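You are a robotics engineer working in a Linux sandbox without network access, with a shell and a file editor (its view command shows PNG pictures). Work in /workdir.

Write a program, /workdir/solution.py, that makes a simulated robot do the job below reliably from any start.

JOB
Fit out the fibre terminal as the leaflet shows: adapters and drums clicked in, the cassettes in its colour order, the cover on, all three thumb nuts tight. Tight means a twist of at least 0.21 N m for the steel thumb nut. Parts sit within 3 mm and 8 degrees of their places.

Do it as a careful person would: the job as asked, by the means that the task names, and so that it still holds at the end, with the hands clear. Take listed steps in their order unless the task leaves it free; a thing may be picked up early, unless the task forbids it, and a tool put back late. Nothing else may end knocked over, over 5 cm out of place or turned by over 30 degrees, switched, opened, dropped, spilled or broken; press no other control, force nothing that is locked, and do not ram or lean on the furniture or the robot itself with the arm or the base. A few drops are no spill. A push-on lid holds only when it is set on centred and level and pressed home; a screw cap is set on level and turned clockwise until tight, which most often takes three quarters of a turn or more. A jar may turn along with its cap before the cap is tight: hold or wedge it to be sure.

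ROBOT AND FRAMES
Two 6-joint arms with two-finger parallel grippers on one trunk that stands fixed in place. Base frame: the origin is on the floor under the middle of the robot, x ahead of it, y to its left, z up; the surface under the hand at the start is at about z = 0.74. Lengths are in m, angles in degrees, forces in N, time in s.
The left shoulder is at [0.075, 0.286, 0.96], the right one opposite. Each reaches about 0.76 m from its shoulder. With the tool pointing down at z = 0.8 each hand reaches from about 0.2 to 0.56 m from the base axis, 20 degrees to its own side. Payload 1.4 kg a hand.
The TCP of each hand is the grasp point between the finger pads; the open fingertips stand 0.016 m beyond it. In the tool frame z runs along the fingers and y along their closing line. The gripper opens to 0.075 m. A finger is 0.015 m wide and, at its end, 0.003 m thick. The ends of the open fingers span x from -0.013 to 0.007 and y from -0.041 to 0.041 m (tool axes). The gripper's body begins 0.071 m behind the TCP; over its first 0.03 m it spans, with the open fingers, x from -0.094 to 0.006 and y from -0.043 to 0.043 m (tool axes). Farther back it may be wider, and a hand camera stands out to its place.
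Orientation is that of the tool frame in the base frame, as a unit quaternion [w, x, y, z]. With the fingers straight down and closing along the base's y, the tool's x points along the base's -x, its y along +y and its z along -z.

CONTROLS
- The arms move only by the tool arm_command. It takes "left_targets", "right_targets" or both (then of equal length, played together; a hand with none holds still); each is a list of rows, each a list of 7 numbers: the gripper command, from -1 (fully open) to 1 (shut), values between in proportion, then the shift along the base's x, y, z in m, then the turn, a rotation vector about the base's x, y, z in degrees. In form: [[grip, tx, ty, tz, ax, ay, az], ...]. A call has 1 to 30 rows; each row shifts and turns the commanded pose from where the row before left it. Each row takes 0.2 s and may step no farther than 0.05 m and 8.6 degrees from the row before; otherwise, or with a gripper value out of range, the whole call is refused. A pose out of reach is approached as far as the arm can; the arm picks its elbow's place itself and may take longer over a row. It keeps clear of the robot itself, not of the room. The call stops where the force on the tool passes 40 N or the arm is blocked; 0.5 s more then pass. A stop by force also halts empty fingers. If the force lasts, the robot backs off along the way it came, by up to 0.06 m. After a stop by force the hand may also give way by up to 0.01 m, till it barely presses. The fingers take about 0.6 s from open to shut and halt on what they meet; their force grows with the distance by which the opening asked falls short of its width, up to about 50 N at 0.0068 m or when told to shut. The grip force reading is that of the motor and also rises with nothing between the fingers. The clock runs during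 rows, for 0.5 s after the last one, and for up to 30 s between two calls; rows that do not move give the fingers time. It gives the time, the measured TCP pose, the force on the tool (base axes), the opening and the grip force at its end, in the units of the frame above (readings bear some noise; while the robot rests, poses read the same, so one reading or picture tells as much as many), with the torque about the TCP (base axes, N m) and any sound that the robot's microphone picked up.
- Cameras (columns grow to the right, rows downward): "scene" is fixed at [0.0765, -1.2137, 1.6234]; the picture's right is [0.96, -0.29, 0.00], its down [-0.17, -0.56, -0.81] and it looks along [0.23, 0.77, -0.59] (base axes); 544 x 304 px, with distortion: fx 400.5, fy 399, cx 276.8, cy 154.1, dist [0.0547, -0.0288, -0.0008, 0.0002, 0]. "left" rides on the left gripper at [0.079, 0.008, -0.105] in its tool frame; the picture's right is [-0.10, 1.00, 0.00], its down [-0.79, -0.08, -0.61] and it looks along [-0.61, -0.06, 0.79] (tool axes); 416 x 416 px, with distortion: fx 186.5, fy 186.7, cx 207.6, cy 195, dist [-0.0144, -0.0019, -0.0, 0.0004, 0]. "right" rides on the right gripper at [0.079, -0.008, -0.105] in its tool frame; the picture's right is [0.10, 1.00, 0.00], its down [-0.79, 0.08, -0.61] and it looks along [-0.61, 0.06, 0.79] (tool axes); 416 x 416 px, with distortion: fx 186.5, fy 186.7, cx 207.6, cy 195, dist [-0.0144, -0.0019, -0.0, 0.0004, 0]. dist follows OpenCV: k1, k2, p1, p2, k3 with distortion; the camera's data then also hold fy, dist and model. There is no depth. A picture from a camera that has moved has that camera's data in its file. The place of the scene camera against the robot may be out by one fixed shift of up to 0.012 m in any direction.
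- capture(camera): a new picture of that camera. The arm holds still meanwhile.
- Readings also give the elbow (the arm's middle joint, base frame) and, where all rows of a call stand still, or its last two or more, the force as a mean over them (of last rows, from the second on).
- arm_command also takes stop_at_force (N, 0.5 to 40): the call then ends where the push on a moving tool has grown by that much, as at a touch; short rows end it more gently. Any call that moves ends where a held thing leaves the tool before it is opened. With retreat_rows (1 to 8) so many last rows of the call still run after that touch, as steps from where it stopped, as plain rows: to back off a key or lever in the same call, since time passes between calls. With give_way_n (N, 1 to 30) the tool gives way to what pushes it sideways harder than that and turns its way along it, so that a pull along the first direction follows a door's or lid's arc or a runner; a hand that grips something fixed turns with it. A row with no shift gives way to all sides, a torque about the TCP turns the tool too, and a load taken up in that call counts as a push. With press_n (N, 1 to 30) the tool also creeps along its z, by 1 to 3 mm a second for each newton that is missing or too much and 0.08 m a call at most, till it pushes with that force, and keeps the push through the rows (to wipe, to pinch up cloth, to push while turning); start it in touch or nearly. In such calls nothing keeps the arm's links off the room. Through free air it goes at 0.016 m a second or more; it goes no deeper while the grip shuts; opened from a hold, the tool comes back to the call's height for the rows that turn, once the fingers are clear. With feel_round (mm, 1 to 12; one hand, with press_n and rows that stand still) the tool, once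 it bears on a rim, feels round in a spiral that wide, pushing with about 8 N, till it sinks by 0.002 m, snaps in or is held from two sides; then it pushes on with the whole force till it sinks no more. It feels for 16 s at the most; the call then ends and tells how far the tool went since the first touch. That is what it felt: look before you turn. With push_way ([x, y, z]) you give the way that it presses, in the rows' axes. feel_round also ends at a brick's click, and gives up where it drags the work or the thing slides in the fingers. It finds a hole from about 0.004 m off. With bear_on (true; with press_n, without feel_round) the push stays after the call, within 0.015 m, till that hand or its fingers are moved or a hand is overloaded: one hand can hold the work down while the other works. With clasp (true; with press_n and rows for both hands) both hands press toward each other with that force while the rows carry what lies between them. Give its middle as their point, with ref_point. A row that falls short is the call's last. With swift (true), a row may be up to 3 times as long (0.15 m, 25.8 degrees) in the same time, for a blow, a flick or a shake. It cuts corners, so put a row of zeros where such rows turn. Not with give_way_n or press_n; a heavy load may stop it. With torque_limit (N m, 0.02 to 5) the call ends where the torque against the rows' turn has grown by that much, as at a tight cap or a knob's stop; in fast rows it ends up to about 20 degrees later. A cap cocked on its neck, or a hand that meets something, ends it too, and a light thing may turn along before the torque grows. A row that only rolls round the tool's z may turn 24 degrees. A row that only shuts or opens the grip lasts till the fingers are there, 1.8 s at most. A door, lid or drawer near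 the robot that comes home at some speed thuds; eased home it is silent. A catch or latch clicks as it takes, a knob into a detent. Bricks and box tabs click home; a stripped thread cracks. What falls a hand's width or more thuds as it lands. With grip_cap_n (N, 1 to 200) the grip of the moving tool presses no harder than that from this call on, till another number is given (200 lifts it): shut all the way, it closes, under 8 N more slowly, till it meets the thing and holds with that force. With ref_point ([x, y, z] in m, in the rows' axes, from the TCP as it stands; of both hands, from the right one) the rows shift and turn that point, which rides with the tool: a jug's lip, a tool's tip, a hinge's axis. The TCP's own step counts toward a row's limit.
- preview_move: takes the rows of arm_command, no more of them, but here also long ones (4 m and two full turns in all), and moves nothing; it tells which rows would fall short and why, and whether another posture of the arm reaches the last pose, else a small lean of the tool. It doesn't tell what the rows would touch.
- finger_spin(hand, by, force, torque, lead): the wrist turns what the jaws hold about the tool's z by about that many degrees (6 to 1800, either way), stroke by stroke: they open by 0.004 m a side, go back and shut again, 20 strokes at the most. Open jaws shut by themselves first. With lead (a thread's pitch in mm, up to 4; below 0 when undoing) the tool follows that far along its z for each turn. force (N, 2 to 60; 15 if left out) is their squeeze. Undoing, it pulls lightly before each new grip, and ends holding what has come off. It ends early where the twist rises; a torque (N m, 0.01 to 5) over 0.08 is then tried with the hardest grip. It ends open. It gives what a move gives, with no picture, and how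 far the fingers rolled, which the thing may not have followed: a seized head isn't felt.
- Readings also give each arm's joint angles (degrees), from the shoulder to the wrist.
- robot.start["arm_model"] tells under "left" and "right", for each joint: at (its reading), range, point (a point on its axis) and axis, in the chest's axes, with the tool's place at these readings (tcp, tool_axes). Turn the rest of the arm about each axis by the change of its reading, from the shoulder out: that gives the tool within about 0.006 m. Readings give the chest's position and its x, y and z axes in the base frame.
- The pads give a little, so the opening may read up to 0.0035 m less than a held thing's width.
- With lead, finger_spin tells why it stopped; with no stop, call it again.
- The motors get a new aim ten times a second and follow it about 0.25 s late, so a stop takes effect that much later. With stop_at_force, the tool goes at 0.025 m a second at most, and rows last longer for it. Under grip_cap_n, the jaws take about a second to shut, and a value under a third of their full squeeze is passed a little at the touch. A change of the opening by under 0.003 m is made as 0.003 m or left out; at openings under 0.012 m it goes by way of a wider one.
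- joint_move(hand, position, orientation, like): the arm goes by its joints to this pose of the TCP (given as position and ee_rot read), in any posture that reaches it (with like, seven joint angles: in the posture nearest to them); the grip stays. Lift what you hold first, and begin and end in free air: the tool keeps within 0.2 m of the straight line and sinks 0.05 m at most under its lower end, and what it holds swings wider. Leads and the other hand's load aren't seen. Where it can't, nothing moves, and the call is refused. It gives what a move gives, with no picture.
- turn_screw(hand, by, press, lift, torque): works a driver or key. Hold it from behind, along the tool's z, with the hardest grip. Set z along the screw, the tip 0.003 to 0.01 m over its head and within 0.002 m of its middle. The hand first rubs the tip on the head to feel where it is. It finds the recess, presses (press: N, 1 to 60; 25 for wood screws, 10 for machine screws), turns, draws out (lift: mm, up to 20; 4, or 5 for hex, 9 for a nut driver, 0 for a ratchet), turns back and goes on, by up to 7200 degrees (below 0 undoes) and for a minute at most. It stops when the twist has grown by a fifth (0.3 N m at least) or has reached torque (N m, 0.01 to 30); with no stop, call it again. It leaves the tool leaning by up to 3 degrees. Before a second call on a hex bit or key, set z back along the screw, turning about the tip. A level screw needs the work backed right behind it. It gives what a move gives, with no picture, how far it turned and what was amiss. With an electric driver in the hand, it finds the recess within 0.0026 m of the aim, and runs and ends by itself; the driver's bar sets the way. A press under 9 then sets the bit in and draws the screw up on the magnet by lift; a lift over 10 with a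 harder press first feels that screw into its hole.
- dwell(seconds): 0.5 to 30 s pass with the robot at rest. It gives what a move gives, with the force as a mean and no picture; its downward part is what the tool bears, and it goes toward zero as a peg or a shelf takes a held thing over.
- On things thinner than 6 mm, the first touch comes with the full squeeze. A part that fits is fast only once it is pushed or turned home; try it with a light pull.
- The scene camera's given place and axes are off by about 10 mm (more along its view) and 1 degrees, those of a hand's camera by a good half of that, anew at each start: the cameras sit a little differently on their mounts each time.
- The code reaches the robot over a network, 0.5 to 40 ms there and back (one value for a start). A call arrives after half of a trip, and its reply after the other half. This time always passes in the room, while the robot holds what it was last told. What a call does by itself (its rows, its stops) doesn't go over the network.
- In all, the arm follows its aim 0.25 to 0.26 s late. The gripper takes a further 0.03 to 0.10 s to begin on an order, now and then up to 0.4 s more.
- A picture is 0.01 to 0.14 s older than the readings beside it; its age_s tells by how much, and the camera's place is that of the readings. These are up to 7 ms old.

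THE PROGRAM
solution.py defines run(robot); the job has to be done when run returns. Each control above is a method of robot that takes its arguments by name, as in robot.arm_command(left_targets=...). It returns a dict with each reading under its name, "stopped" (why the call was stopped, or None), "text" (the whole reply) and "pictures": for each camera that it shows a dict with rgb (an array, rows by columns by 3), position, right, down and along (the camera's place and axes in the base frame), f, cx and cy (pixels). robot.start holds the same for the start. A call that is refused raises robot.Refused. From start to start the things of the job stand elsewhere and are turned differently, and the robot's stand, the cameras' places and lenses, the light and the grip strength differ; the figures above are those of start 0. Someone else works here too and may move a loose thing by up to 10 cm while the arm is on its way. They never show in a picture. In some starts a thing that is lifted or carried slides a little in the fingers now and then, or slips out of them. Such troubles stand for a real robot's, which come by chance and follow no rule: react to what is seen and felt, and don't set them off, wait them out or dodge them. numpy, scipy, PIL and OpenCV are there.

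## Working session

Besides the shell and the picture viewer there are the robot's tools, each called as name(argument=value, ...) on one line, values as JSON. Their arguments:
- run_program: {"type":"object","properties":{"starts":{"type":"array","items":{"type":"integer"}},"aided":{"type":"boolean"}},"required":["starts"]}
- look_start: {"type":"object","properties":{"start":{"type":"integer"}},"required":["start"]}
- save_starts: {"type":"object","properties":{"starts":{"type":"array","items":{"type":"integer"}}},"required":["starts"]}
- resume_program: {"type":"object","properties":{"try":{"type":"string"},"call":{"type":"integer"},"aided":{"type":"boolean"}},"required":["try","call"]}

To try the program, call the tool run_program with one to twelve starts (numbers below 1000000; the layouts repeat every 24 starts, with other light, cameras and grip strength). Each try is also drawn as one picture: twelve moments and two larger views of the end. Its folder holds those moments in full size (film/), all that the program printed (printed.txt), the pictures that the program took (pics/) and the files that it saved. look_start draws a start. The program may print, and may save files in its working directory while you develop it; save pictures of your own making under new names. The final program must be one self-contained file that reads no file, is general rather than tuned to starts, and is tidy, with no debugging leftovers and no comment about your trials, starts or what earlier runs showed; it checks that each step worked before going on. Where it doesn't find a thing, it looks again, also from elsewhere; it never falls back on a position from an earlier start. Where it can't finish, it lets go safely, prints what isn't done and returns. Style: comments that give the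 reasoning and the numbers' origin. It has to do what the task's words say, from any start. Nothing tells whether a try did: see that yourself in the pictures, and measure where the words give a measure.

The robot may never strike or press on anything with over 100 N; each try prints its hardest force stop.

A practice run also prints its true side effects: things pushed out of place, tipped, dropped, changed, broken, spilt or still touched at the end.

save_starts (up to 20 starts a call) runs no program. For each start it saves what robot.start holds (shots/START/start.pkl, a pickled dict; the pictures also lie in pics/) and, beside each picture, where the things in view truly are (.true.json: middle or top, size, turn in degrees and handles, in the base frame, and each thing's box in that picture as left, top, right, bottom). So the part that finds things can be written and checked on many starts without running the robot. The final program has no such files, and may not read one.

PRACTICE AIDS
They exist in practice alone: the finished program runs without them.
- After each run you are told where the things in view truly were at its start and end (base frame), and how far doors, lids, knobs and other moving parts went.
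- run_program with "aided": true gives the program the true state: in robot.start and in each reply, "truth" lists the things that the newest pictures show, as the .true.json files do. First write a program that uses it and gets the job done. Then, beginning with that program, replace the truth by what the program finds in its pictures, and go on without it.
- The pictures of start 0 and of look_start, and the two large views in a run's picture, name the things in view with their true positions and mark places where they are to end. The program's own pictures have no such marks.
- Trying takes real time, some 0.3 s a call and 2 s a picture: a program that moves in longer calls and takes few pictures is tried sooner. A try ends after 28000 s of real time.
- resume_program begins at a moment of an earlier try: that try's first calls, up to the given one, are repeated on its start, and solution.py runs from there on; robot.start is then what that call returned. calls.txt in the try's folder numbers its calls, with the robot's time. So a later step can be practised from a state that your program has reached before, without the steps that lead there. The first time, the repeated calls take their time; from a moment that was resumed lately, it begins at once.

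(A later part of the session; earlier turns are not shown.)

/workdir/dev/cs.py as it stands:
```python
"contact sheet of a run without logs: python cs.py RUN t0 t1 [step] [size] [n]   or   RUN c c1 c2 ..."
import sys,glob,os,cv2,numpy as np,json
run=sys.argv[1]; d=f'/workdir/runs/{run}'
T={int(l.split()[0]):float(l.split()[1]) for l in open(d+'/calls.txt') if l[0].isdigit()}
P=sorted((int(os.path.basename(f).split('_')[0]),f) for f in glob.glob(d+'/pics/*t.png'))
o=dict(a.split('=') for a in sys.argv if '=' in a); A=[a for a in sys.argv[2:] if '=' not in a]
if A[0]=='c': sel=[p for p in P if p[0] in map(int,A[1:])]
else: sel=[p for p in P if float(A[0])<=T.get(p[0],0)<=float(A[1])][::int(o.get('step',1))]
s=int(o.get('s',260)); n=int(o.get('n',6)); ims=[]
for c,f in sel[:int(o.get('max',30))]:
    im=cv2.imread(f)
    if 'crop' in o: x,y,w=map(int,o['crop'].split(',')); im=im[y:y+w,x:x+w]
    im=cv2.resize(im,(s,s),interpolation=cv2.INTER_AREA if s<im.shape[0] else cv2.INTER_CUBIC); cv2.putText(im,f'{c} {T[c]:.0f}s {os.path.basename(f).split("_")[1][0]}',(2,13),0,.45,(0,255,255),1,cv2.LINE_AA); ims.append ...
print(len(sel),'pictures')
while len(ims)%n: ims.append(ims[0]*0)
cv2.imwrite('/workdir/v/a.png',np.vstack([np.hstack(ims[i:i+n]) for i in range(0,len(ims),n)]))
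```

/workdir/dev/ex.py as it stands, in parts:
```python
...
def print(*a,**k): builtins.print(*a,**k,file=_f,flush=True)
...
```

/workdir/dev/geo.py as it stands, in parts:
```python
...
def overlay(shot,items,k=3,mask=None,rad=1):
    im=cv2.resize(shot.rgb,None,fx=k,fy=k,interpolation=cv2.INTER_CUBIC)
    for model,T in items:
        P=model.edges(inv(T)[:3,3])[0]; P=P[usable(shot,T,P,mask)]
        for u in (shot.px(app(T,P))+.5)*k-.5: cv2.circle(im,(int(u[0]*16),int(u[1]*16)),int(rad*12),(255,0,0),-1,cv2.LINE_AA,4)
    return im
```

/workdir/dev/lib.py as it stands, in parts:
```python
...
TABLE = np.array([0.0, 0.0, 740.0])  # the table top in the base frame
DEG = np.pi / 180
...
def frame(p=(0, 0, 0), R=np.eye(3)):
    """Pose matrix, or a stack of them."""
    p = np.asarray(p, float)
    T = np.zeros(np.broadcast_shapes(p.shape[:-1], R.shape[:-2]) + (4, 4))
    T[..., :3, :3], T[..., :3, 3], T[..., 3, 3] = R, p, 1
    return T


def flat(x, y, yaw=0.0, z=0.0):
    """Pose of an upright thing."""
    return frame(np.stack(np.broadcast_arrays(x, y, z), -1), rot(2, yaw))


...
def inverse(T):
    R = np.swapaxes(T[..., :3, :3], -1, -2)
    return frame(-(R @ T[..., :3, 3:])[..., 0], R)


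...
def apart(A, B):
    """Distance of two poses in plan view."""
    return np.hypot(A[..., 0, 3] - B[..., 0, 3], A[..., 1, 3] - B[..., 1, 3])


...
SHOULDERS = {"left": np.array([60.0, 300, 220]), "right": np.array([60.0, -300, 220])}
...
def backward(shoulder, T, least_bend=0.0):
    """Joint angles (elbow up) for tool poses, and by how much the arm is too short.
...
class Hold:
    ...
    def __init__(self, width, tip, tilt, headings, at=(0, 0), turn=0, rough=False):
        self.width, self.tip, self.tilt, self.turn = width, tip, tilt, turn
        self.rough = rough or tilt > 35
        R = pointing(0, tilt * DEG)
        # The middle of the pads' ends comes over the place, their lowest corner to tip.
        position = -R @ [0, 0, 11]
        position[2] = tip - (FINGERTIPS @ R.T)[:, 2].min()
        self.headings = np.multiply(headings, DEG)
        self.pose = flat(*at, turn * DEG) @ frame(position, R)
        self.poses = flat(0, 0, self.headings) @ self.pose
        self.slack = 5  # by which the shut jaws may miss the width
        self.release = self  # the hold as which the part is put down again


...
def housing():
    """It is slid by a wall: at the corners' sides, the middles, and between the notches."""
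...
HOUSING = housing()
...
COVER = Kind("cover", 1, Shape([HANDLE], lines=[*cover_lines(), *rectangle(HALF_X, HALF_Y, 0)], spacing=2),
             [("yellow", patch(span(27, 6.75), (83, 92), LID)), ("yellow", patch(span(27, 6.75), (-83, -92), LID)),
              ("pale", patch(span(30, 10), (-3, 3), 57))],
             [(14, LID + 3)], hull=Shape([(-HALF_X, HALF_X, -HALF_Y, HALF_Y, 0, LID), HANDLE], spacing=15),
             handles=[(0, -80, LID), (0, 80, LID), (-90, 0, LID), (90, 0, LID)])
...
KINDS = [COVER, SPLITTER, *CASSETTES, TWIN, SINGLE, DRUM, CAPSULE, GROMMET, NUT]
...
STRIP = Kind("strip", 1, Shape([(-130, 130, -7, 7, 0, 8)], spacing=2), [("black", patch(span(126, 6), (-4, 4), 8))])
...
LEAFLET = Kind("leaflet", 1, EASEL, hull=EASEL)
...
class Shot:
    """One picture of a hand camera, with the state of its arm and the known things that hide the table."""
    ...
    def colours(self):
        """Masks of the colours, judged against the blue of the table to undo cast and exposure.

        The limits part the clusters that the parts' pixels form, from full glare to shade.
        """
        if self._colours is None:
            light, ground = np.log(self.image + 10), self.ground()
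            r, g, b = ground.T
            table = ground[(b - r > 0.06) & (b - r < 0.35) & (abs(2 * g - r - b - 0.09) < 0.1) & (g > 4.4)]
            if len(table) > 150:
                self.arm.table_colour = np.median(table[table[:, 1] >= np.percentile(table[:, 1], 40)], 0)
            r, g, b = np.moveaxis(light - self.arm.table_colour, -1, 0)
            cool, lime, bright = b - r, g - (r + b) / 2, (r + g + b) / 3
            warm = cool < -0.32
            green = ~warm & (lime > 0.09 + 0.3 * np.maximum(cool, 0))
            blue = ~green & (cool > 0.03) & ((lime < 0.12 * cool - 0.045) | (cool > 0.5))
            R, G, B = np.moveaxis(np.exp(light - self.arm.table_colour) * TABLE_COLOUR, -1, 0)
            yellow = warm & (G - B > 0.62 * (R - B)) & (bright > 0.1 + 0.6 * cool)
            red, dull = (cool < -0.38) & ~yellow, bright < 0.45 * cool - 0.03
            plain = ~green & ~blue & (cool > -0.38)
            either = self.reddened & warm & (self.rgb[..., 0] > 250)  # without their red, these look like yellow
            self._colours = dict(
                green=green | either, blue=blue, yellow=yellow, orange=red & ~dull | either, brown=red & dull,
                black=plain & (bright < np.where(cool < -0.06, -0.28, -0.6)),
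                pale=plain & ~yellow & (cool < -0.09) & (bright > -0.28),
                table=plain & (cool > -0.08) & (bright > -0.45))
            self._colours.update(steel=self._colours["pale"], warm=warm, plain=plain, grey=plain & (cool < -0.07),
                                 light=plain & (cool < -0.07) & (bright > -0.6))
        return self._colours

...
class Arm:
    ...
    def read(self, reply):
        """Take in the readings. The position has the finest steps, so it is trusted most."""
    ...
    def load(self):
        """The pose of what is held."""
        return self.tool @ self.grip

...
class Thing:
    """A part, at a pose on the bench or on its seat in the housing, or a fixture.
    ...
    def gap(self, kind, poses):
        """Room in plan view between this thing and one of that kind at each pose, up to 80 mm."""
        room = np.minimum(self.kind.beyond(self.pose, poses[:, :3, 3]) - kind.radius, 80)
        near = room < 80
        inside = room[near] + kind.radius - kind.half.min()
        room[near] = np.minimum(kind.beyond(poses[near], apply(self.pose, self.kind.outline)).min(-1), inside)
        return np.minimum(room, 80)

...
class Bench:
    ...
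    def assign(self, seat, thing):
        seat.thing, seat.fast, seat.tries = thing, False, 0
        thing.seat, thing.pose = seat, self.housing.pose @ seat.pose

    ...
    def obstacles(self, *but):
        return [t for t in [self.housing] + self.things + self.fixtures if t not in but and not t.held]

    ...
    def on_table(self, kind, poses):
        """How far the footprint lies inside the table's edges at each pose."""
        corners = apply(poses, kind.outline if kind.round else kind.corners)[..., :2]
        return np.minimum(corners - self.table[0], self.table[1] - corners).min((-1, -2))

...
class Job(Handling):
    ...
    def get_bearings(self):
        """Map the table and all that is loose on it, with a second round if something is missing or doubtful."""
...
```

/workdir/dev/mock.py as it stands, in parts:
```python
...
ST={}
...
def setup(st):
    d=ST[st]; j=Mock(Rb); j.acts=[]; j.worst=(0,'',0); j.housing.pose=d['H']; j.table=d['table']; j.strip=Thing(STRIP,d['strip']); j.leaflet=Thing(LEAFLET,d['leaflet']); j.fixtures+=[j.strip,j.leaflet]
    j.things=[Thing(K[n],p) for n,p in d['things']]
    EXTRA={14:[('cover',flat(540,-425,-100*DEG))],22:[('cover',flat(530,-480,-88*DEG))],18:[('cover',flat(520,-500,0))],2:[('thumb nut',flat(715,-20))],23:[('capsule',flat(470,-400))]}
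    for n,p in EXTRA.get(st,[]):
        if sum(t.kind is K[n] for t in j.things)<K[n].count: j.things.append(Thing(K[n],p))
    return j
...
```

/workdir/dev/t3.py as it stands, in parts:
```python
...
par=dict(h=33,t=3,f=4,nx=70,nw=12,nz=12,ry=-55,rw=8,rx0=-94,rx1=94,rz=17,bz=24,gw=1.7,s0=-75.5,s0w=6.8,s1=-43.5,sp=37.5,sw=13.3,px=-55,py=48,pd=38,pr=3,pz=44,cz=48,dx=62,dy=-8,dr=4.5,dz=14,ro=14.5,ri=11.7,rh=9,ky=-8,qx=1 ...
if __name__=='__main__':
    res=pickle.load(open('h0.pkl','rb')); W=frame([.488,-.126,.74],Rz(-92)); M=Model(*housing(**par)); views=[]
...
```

View /workdir/v/a.png

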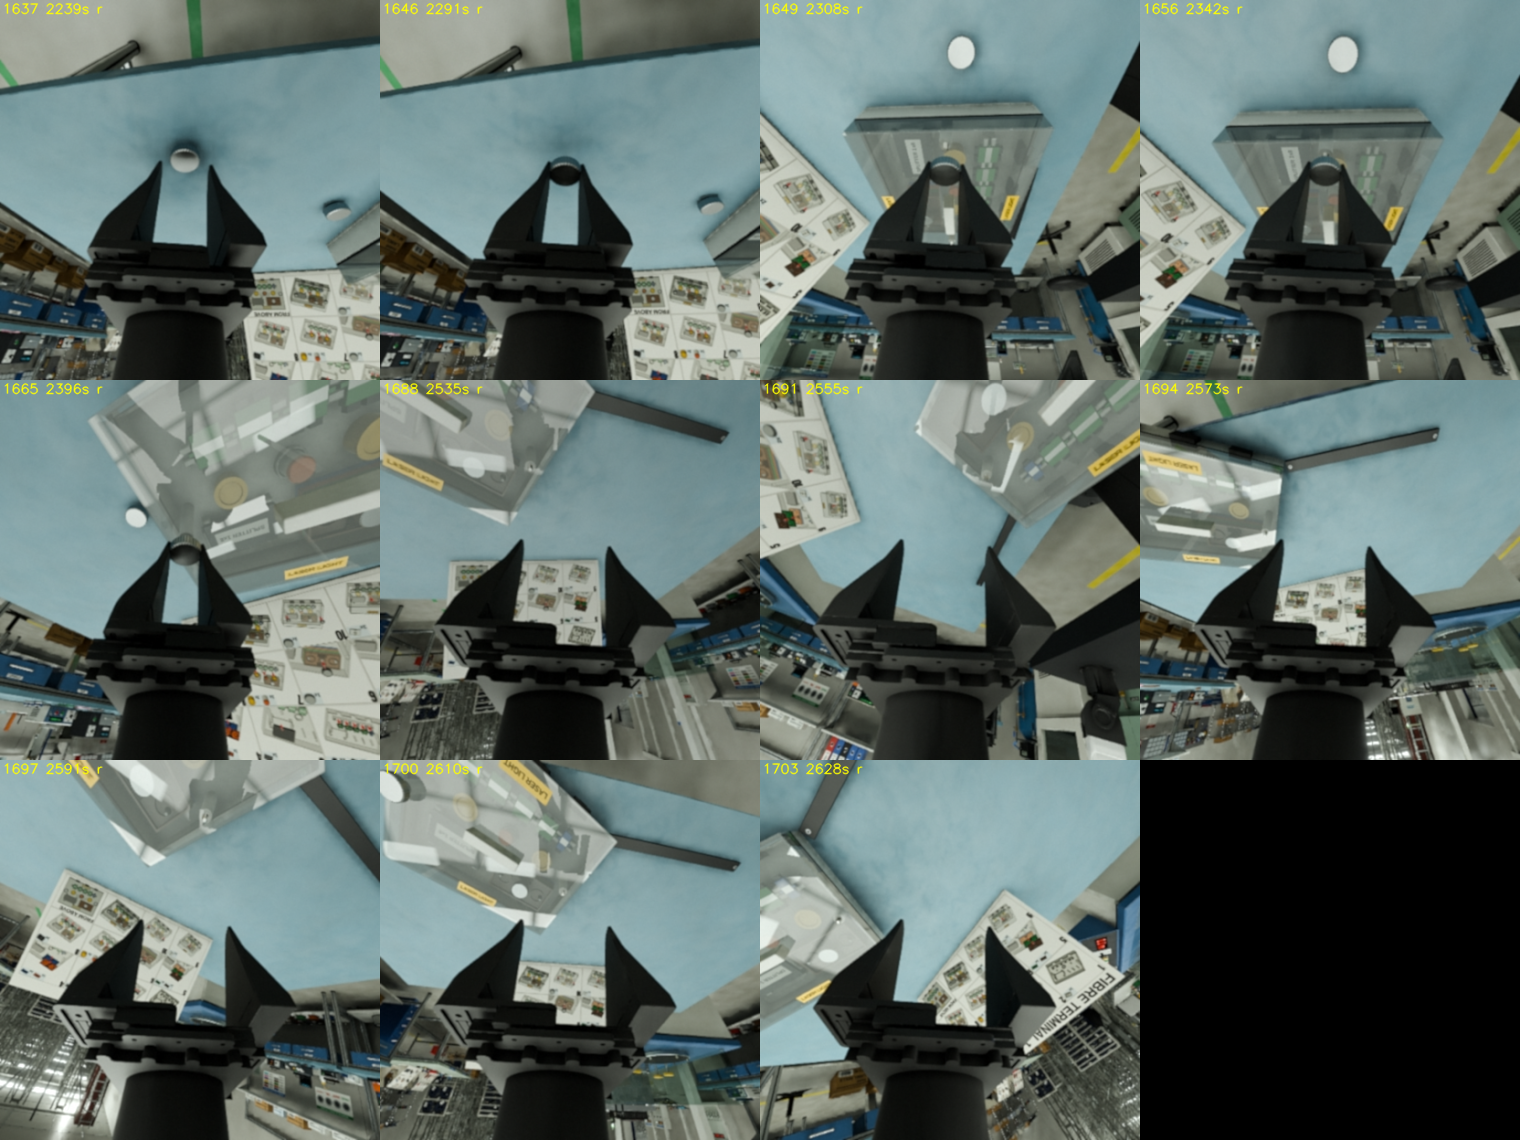

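```bash
cd /workdir/dev; export OMP_NUM_THREADS=1; python - <<'E'
import mock,numpy as np
from lib import *
d=mock.ST[23]; print(d['table'],DEV.xyw(d['strip']),DEV.xyw(d['leaflet']))
j=mock.setup(23); print(j.on_table(HOUSING,flat(464,-59,-4*DEG)), j.strip.gap(HOUSING,flat(464,-59,-4*DEG)[None]))
E
grep -c . ../runs/034_start407/calls.txt; ls ../runs/034_start407/pics | sort -n | tail -n 2;  ls ../runs/034_start396/pics | sort -n | tail -n 2; python - <<'E'
import json,glob,os
# pics are numbered by which calls?
L=[l.split() for l in open('/workdir/runs/034_start396/calls.txt') if l[0].isdigit()]
caps=[int(l[0]) for l in L if l[3]=='capture']
P=sorted(int(os.path.basename(f).split('_')[0]) for f in glob.glob('/workdir/runs/034_start396/pics/*t.png'))[2:]
print(len(caps),len(P),caps[:8],P[:8],caps[-3:],P[-3:])
E
```

```text
[[np.int64(363), np.int64(-503)], [np.int64(1003), np.int64(688)]] [426 241  93   0   0] [855   7 -94   0   0]
-36.0077562769103 [61.7]
2470
2545_left.json
2545_left.png
1951_right.json
1951_right.png
375 375 [4, 7, 10, 13, 16, 19, 22, 25] [5, 9, 12, 16, 19, 23, 27, 30] [1871, 1874, 1877] [1945, 1948, 1951]
```

```bash
cd /workdir/dev; python - <<'E'
s=open('cs.py').read()
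s=s.replace("P=sorted((int(os.path.basename(f).split('_')[0]),f) for f in glob.glob(d+'/pics/*t.png'))","P=sorted((int(os.path.basename(f).split('_')[0]),f) for f in glob.glob(d+'/pics/*t.png'))[2:]\nC=[int(l.split()[0]) for l in open(d+'/calls.txt') if l.split()[-1]=='capture']; P=[(c,f) for c,(_,f) in zip(C,P)]")
open('cs.py','w').write(s)
E
python cs.py 034_start407 2500 3900 step=4 s=250 max=36
```

```text
52 pictures
```

View /workdir/v/a.png

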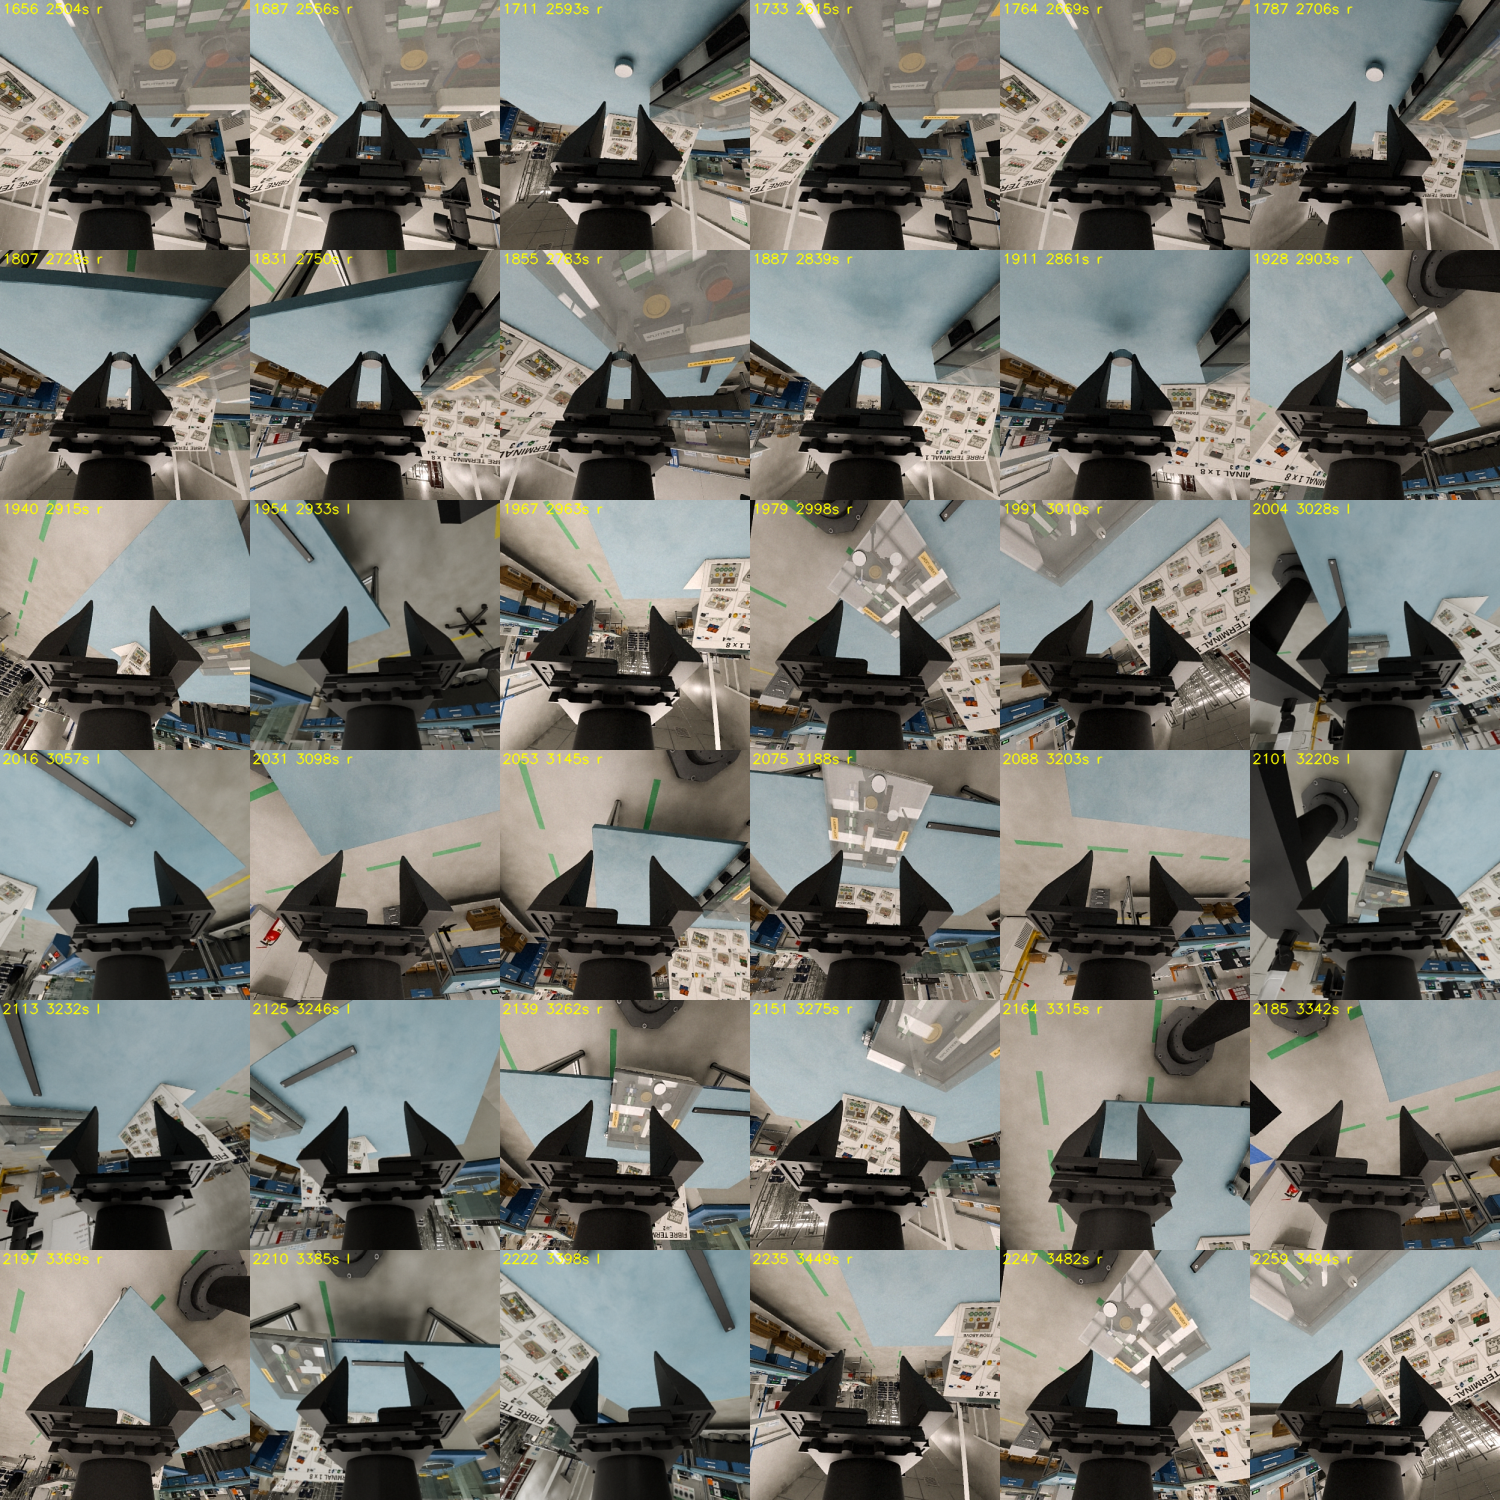

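```bash
cd /workdir/dev; export OMP_NUM_THREADS=1; cat > ux.py <<'E'
"offline replay of a run without logs: j=cal(run); j.seek(call); perception then gets the logged pictures in turn"
from lib import *; import lib,glob,os,json,pickle,io,sys,mock
from u import *; from ba2 import overlay
class End(BaseException): pass
class Replay(Job):
    def __init__(s,run):
        d=f'/workdir/runs/{run}'; s.run=run
        P=sorted((int(os.path.basename(f).split('_')[0]),f) for f in glob.glob(d+'/pics/*t.png'))[2:]
        L=[l.split() for l in open(d+'/calls.txt') if l[0].isdigit()]; C=[(int(l[0]),float(l[1])) for l in L if l[3]=='capture']
        s.P=[(c,t,f) for (c,t),(_,f) in zip(C,P)]; s.i=0; s.open=75.
        super().__init__(mock.Rb); s.nominal={a.name:a.bracket for a in s.arms}
        class R: start=dict(pictures={n:s.pic(f'{d}/pics/000_{n}.png') for n in SHOULDERS})
        for a in s.arms: a.robot=R; s.pose_arm(a,R.start['pictures'][a.name])
    def pic(s,f): return dict(json.load(open(f[:-3]+'json')),rgb=cv2.imread(f)[...,::-1])
    def pose_arm(s,a,p):
        R=Rotation.from_matrix(np.transpose([p[k] for k in('right','down','along')])).as_matrix()
        a.q=backward(a.shoulder,frame(np.multiply(p['position'],1e3)-TABLE,R)@inverse(s.nominal[a.name]))[0]; a.opening=s.open
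    def seek(s,call): s.i=next(i for i,p in enumerate(s.P) if p[0]>=call)
    def travel(s,arm,goal,opening=None): s.want=goal; s.parked=set(s.arms)-{arm}
    def park(s,a): pass
    def look(s,arm=None):
        c,t,f=s.P[s.i]; s.i+=1; a=next(a for a in s.arms if a.name in os.path.basename(f)); p=s.pic(f); s.pose_arm(a,p); DEV.n,DEV.clock=c,t
        if arm is not None and (a is not arm or apart(a.tool,s.want)>25): DEV('DIVERGED',a.name,DEV.xyw(a.tool),DEV.xyw(s.want))
        shot=Shot(p,a,[(t.kind.hull if t.kind is COVER else t.kind.shape,t.place) for t in s.obstacles()]); shot.call=c; return shot
    def at(s,call,opening=75.): s.seek(call); s.open=opening; r=s.look(); s.open=75.; return r
    def fill(s,H,upto):
        "all seats before the named one are done"
        s.housing.pose=H; s.things=[]
        for seat in sum(s.steps,[]):
            if seat.name==upto: break
            s.things.append(Thing(seat.kind,np.eye(4))); s.assign(seat,s.things[-1]); seat.fast=True
def cal(run):
    j=Replay(run); f=f'/tmp/cal_{run}.pkl'; K={k.name:k for k in KINDS}
    if not os.path.exists(f):
        o,DEV.f=DEV.f,io.StringIO(); j.get_bearings(); print('diverged',DEV.f.getvalue().count('DIVERGED')); DEV.f=o
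        pickle.dump(dict(i=j.i,sv=j.surveys,H=j.housing.pose,table=j.table,strip=j.strip.pose,leaflet=j.leaflet.pose,things=[(t.kind.name,t.pose) for t in j.things],arms=[{k:getattr(a,k) for k in('offsets','lean','bracket','balance','table_colour')} for a in j.arms]),open(f,'wb'))
    d=pickle.load(open(f,'rb')); j.i,j.surveys,j.housing.pose,j.table=d['i'],d['sv'],d['H'],d['table']; j.strip=Thing(STRIP,d['strip']); j.leaflet=Thing(LEAFLET,d['leaflet']); j.fixtures[1:]=[j.strip,j.leaflet]
    j.things=[Thing(K[n],p) for n,p in d['things']]
    for a,v in zip(j.arms,d['arms']): vars(a).update(v)
    return j
def show(shot,items,k=2,crop=420,text=''):
    im=overlay(shot,[(kind.shape,T) for kind,T in items],k,crop if crop<416*k else None,rad=.7); cv2.putText(im,f'{shot.call} {text}',(3,14),0,.45,(255,255,0),1,cv2.LINE_AA); return im
if __name__=='__main__':
    for r in sys.argv[1:]:
        j=cal(r); print(r,DEV.xyw(j.housing.pose),np.ravel(j.table),DEV.xyw(j.strip.pose),[k.name for k in j.missing],[(a.offsets/DEG).round(1) for a in j.arms])
E
(timeout 500 python ux.py 034_start403 034_start396 034_start404 > /tmp/c1.txt 2>&1 &); timeout 500 python ux.py 034_start407 034_start400 034_start406; sleep 5; cat /tmp/c1.txt; python cs.py 034_start407 2860 3200 s=190 n=8 max=48
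```

```text
diverged 1
034_start407 [587 102 -88   0   0] [ 363 -503 1003  691] [432 241  93   0   0] [] [array([ 1.1,  0.8, -0.3,  3. , -0.5, -2.3]), array([ 1.1, -0.2,  0.7, -0.8,  0.9,  1.2])]
diverged 5
034_start400 [493 -76 -92   0   0] [ 264 -677  904  520] [333  76  87   0   0] [] [array([-2.4,  0.1, -0.1, -0.6, -1.3,  2.3]), array([-1.3,  0.4,  0.5,  2.9,  0.7, -0.5])]
diverged 5
034_start406 [ 467 -127  -91    0    0] [ 234 -725  874  475] [303  49  86   0   0] [] [array([-0.7,  0.4, -0.5, -4.1,  1.1, -1. ]), array([-1.1, -0.1, -0.1, -1.9,  0.8, -2.5])]
diverged 3
034_start403 [518  40 -89   0   0] [ 261 -569  901  628] [336 214  89   0   0] [] [array([ 0.1,  0.5, -0.2,  1.8,  1.4,  0.3]), array([ 0.3,  0.3,  0.4,  2.1,  1.7, -0.9])]
diverged 6
034_start396 [ 562  -10 -177    0    0] [ 306 -629  946  568] [387 124  89   0   0] [] [array([-1.8, -0.1,  0.4, -0.2,  0.1,  1.9]), array([-2.2,  0.5,  0.1,  6. , -0.5,  4.4])]
diverged 0
034_start404 [ 504  -45 -100    0    0] [ 231 -614  871  583] [303 133  87   0   0] [] [array([-0.3, -0. , -0.2, -2.7,  0.4,  2.6]), array([-1.1,  0.2, -0.1, -1. , -0.4,  3.5])]
48 pictures
```

View /workdir/v/a.png

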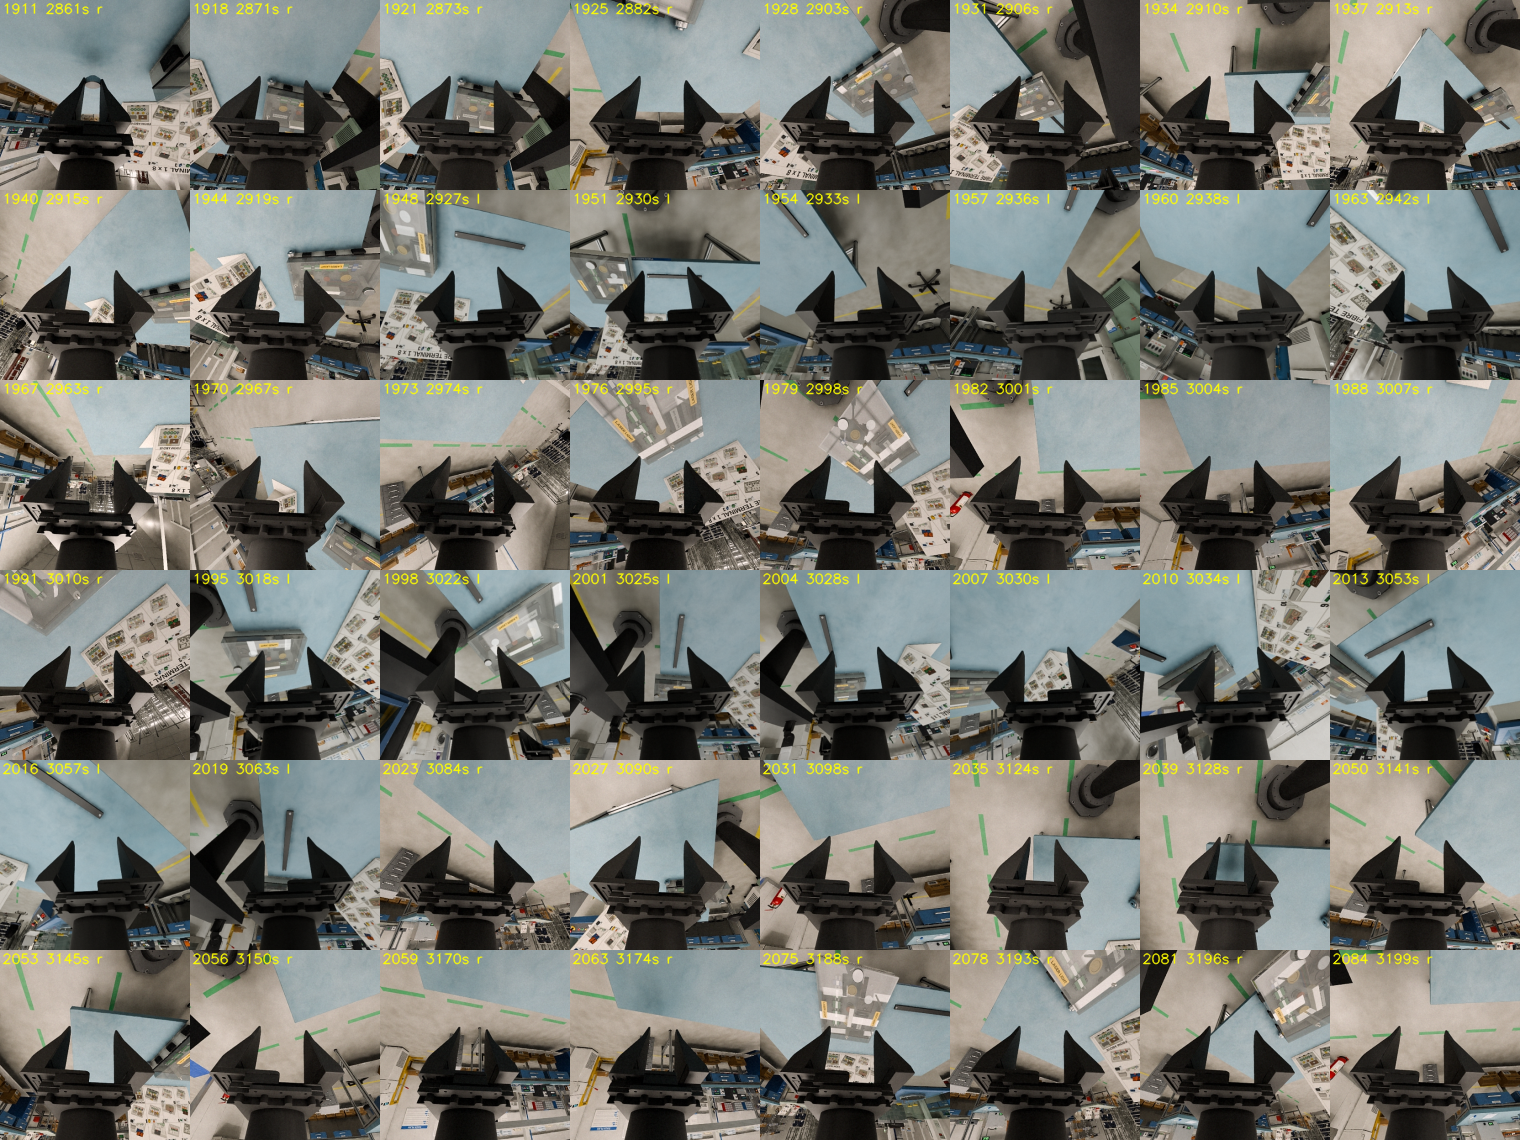

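```bash
cd /workdir; ls; wc -l src/*; md5sum solution.py final.py versions/v1.py; ls runs 2>/dev/null | tail -15; ls | head -50
```

```text
__pycache__
build
dev
final.py
pics
runs
shots
solution.py
src
src_ctx3
start0
v
versions
   193 src/a_base.py
   118 src/b_shapes.py
   273 src/c_parts.py
   512 src/d_vision.py
   255 src/e_arm.py
   469 src/f_bench.py
   609 src/g_hands.py
   670 src/h_plan.py
  3099 total
8857c0fcba8d002e608e827ee5032729  solution.py
8857c0fcba8d002e608e827ee5032729  final.py
8857c0fcba8d002e608e827ee5032729  versions/v1.py
032_start394
032_start395
033_start387
034_start396
034_start397
034_start398
034_start399
034_start400
034_start401
034_start402
034_start403
034_start404
034_start405
034_start406
034_start407
__pycache__
build
dev
final.py
pics
runs
shots
solution.py
src
src_ctx3
start0
v
versions
```

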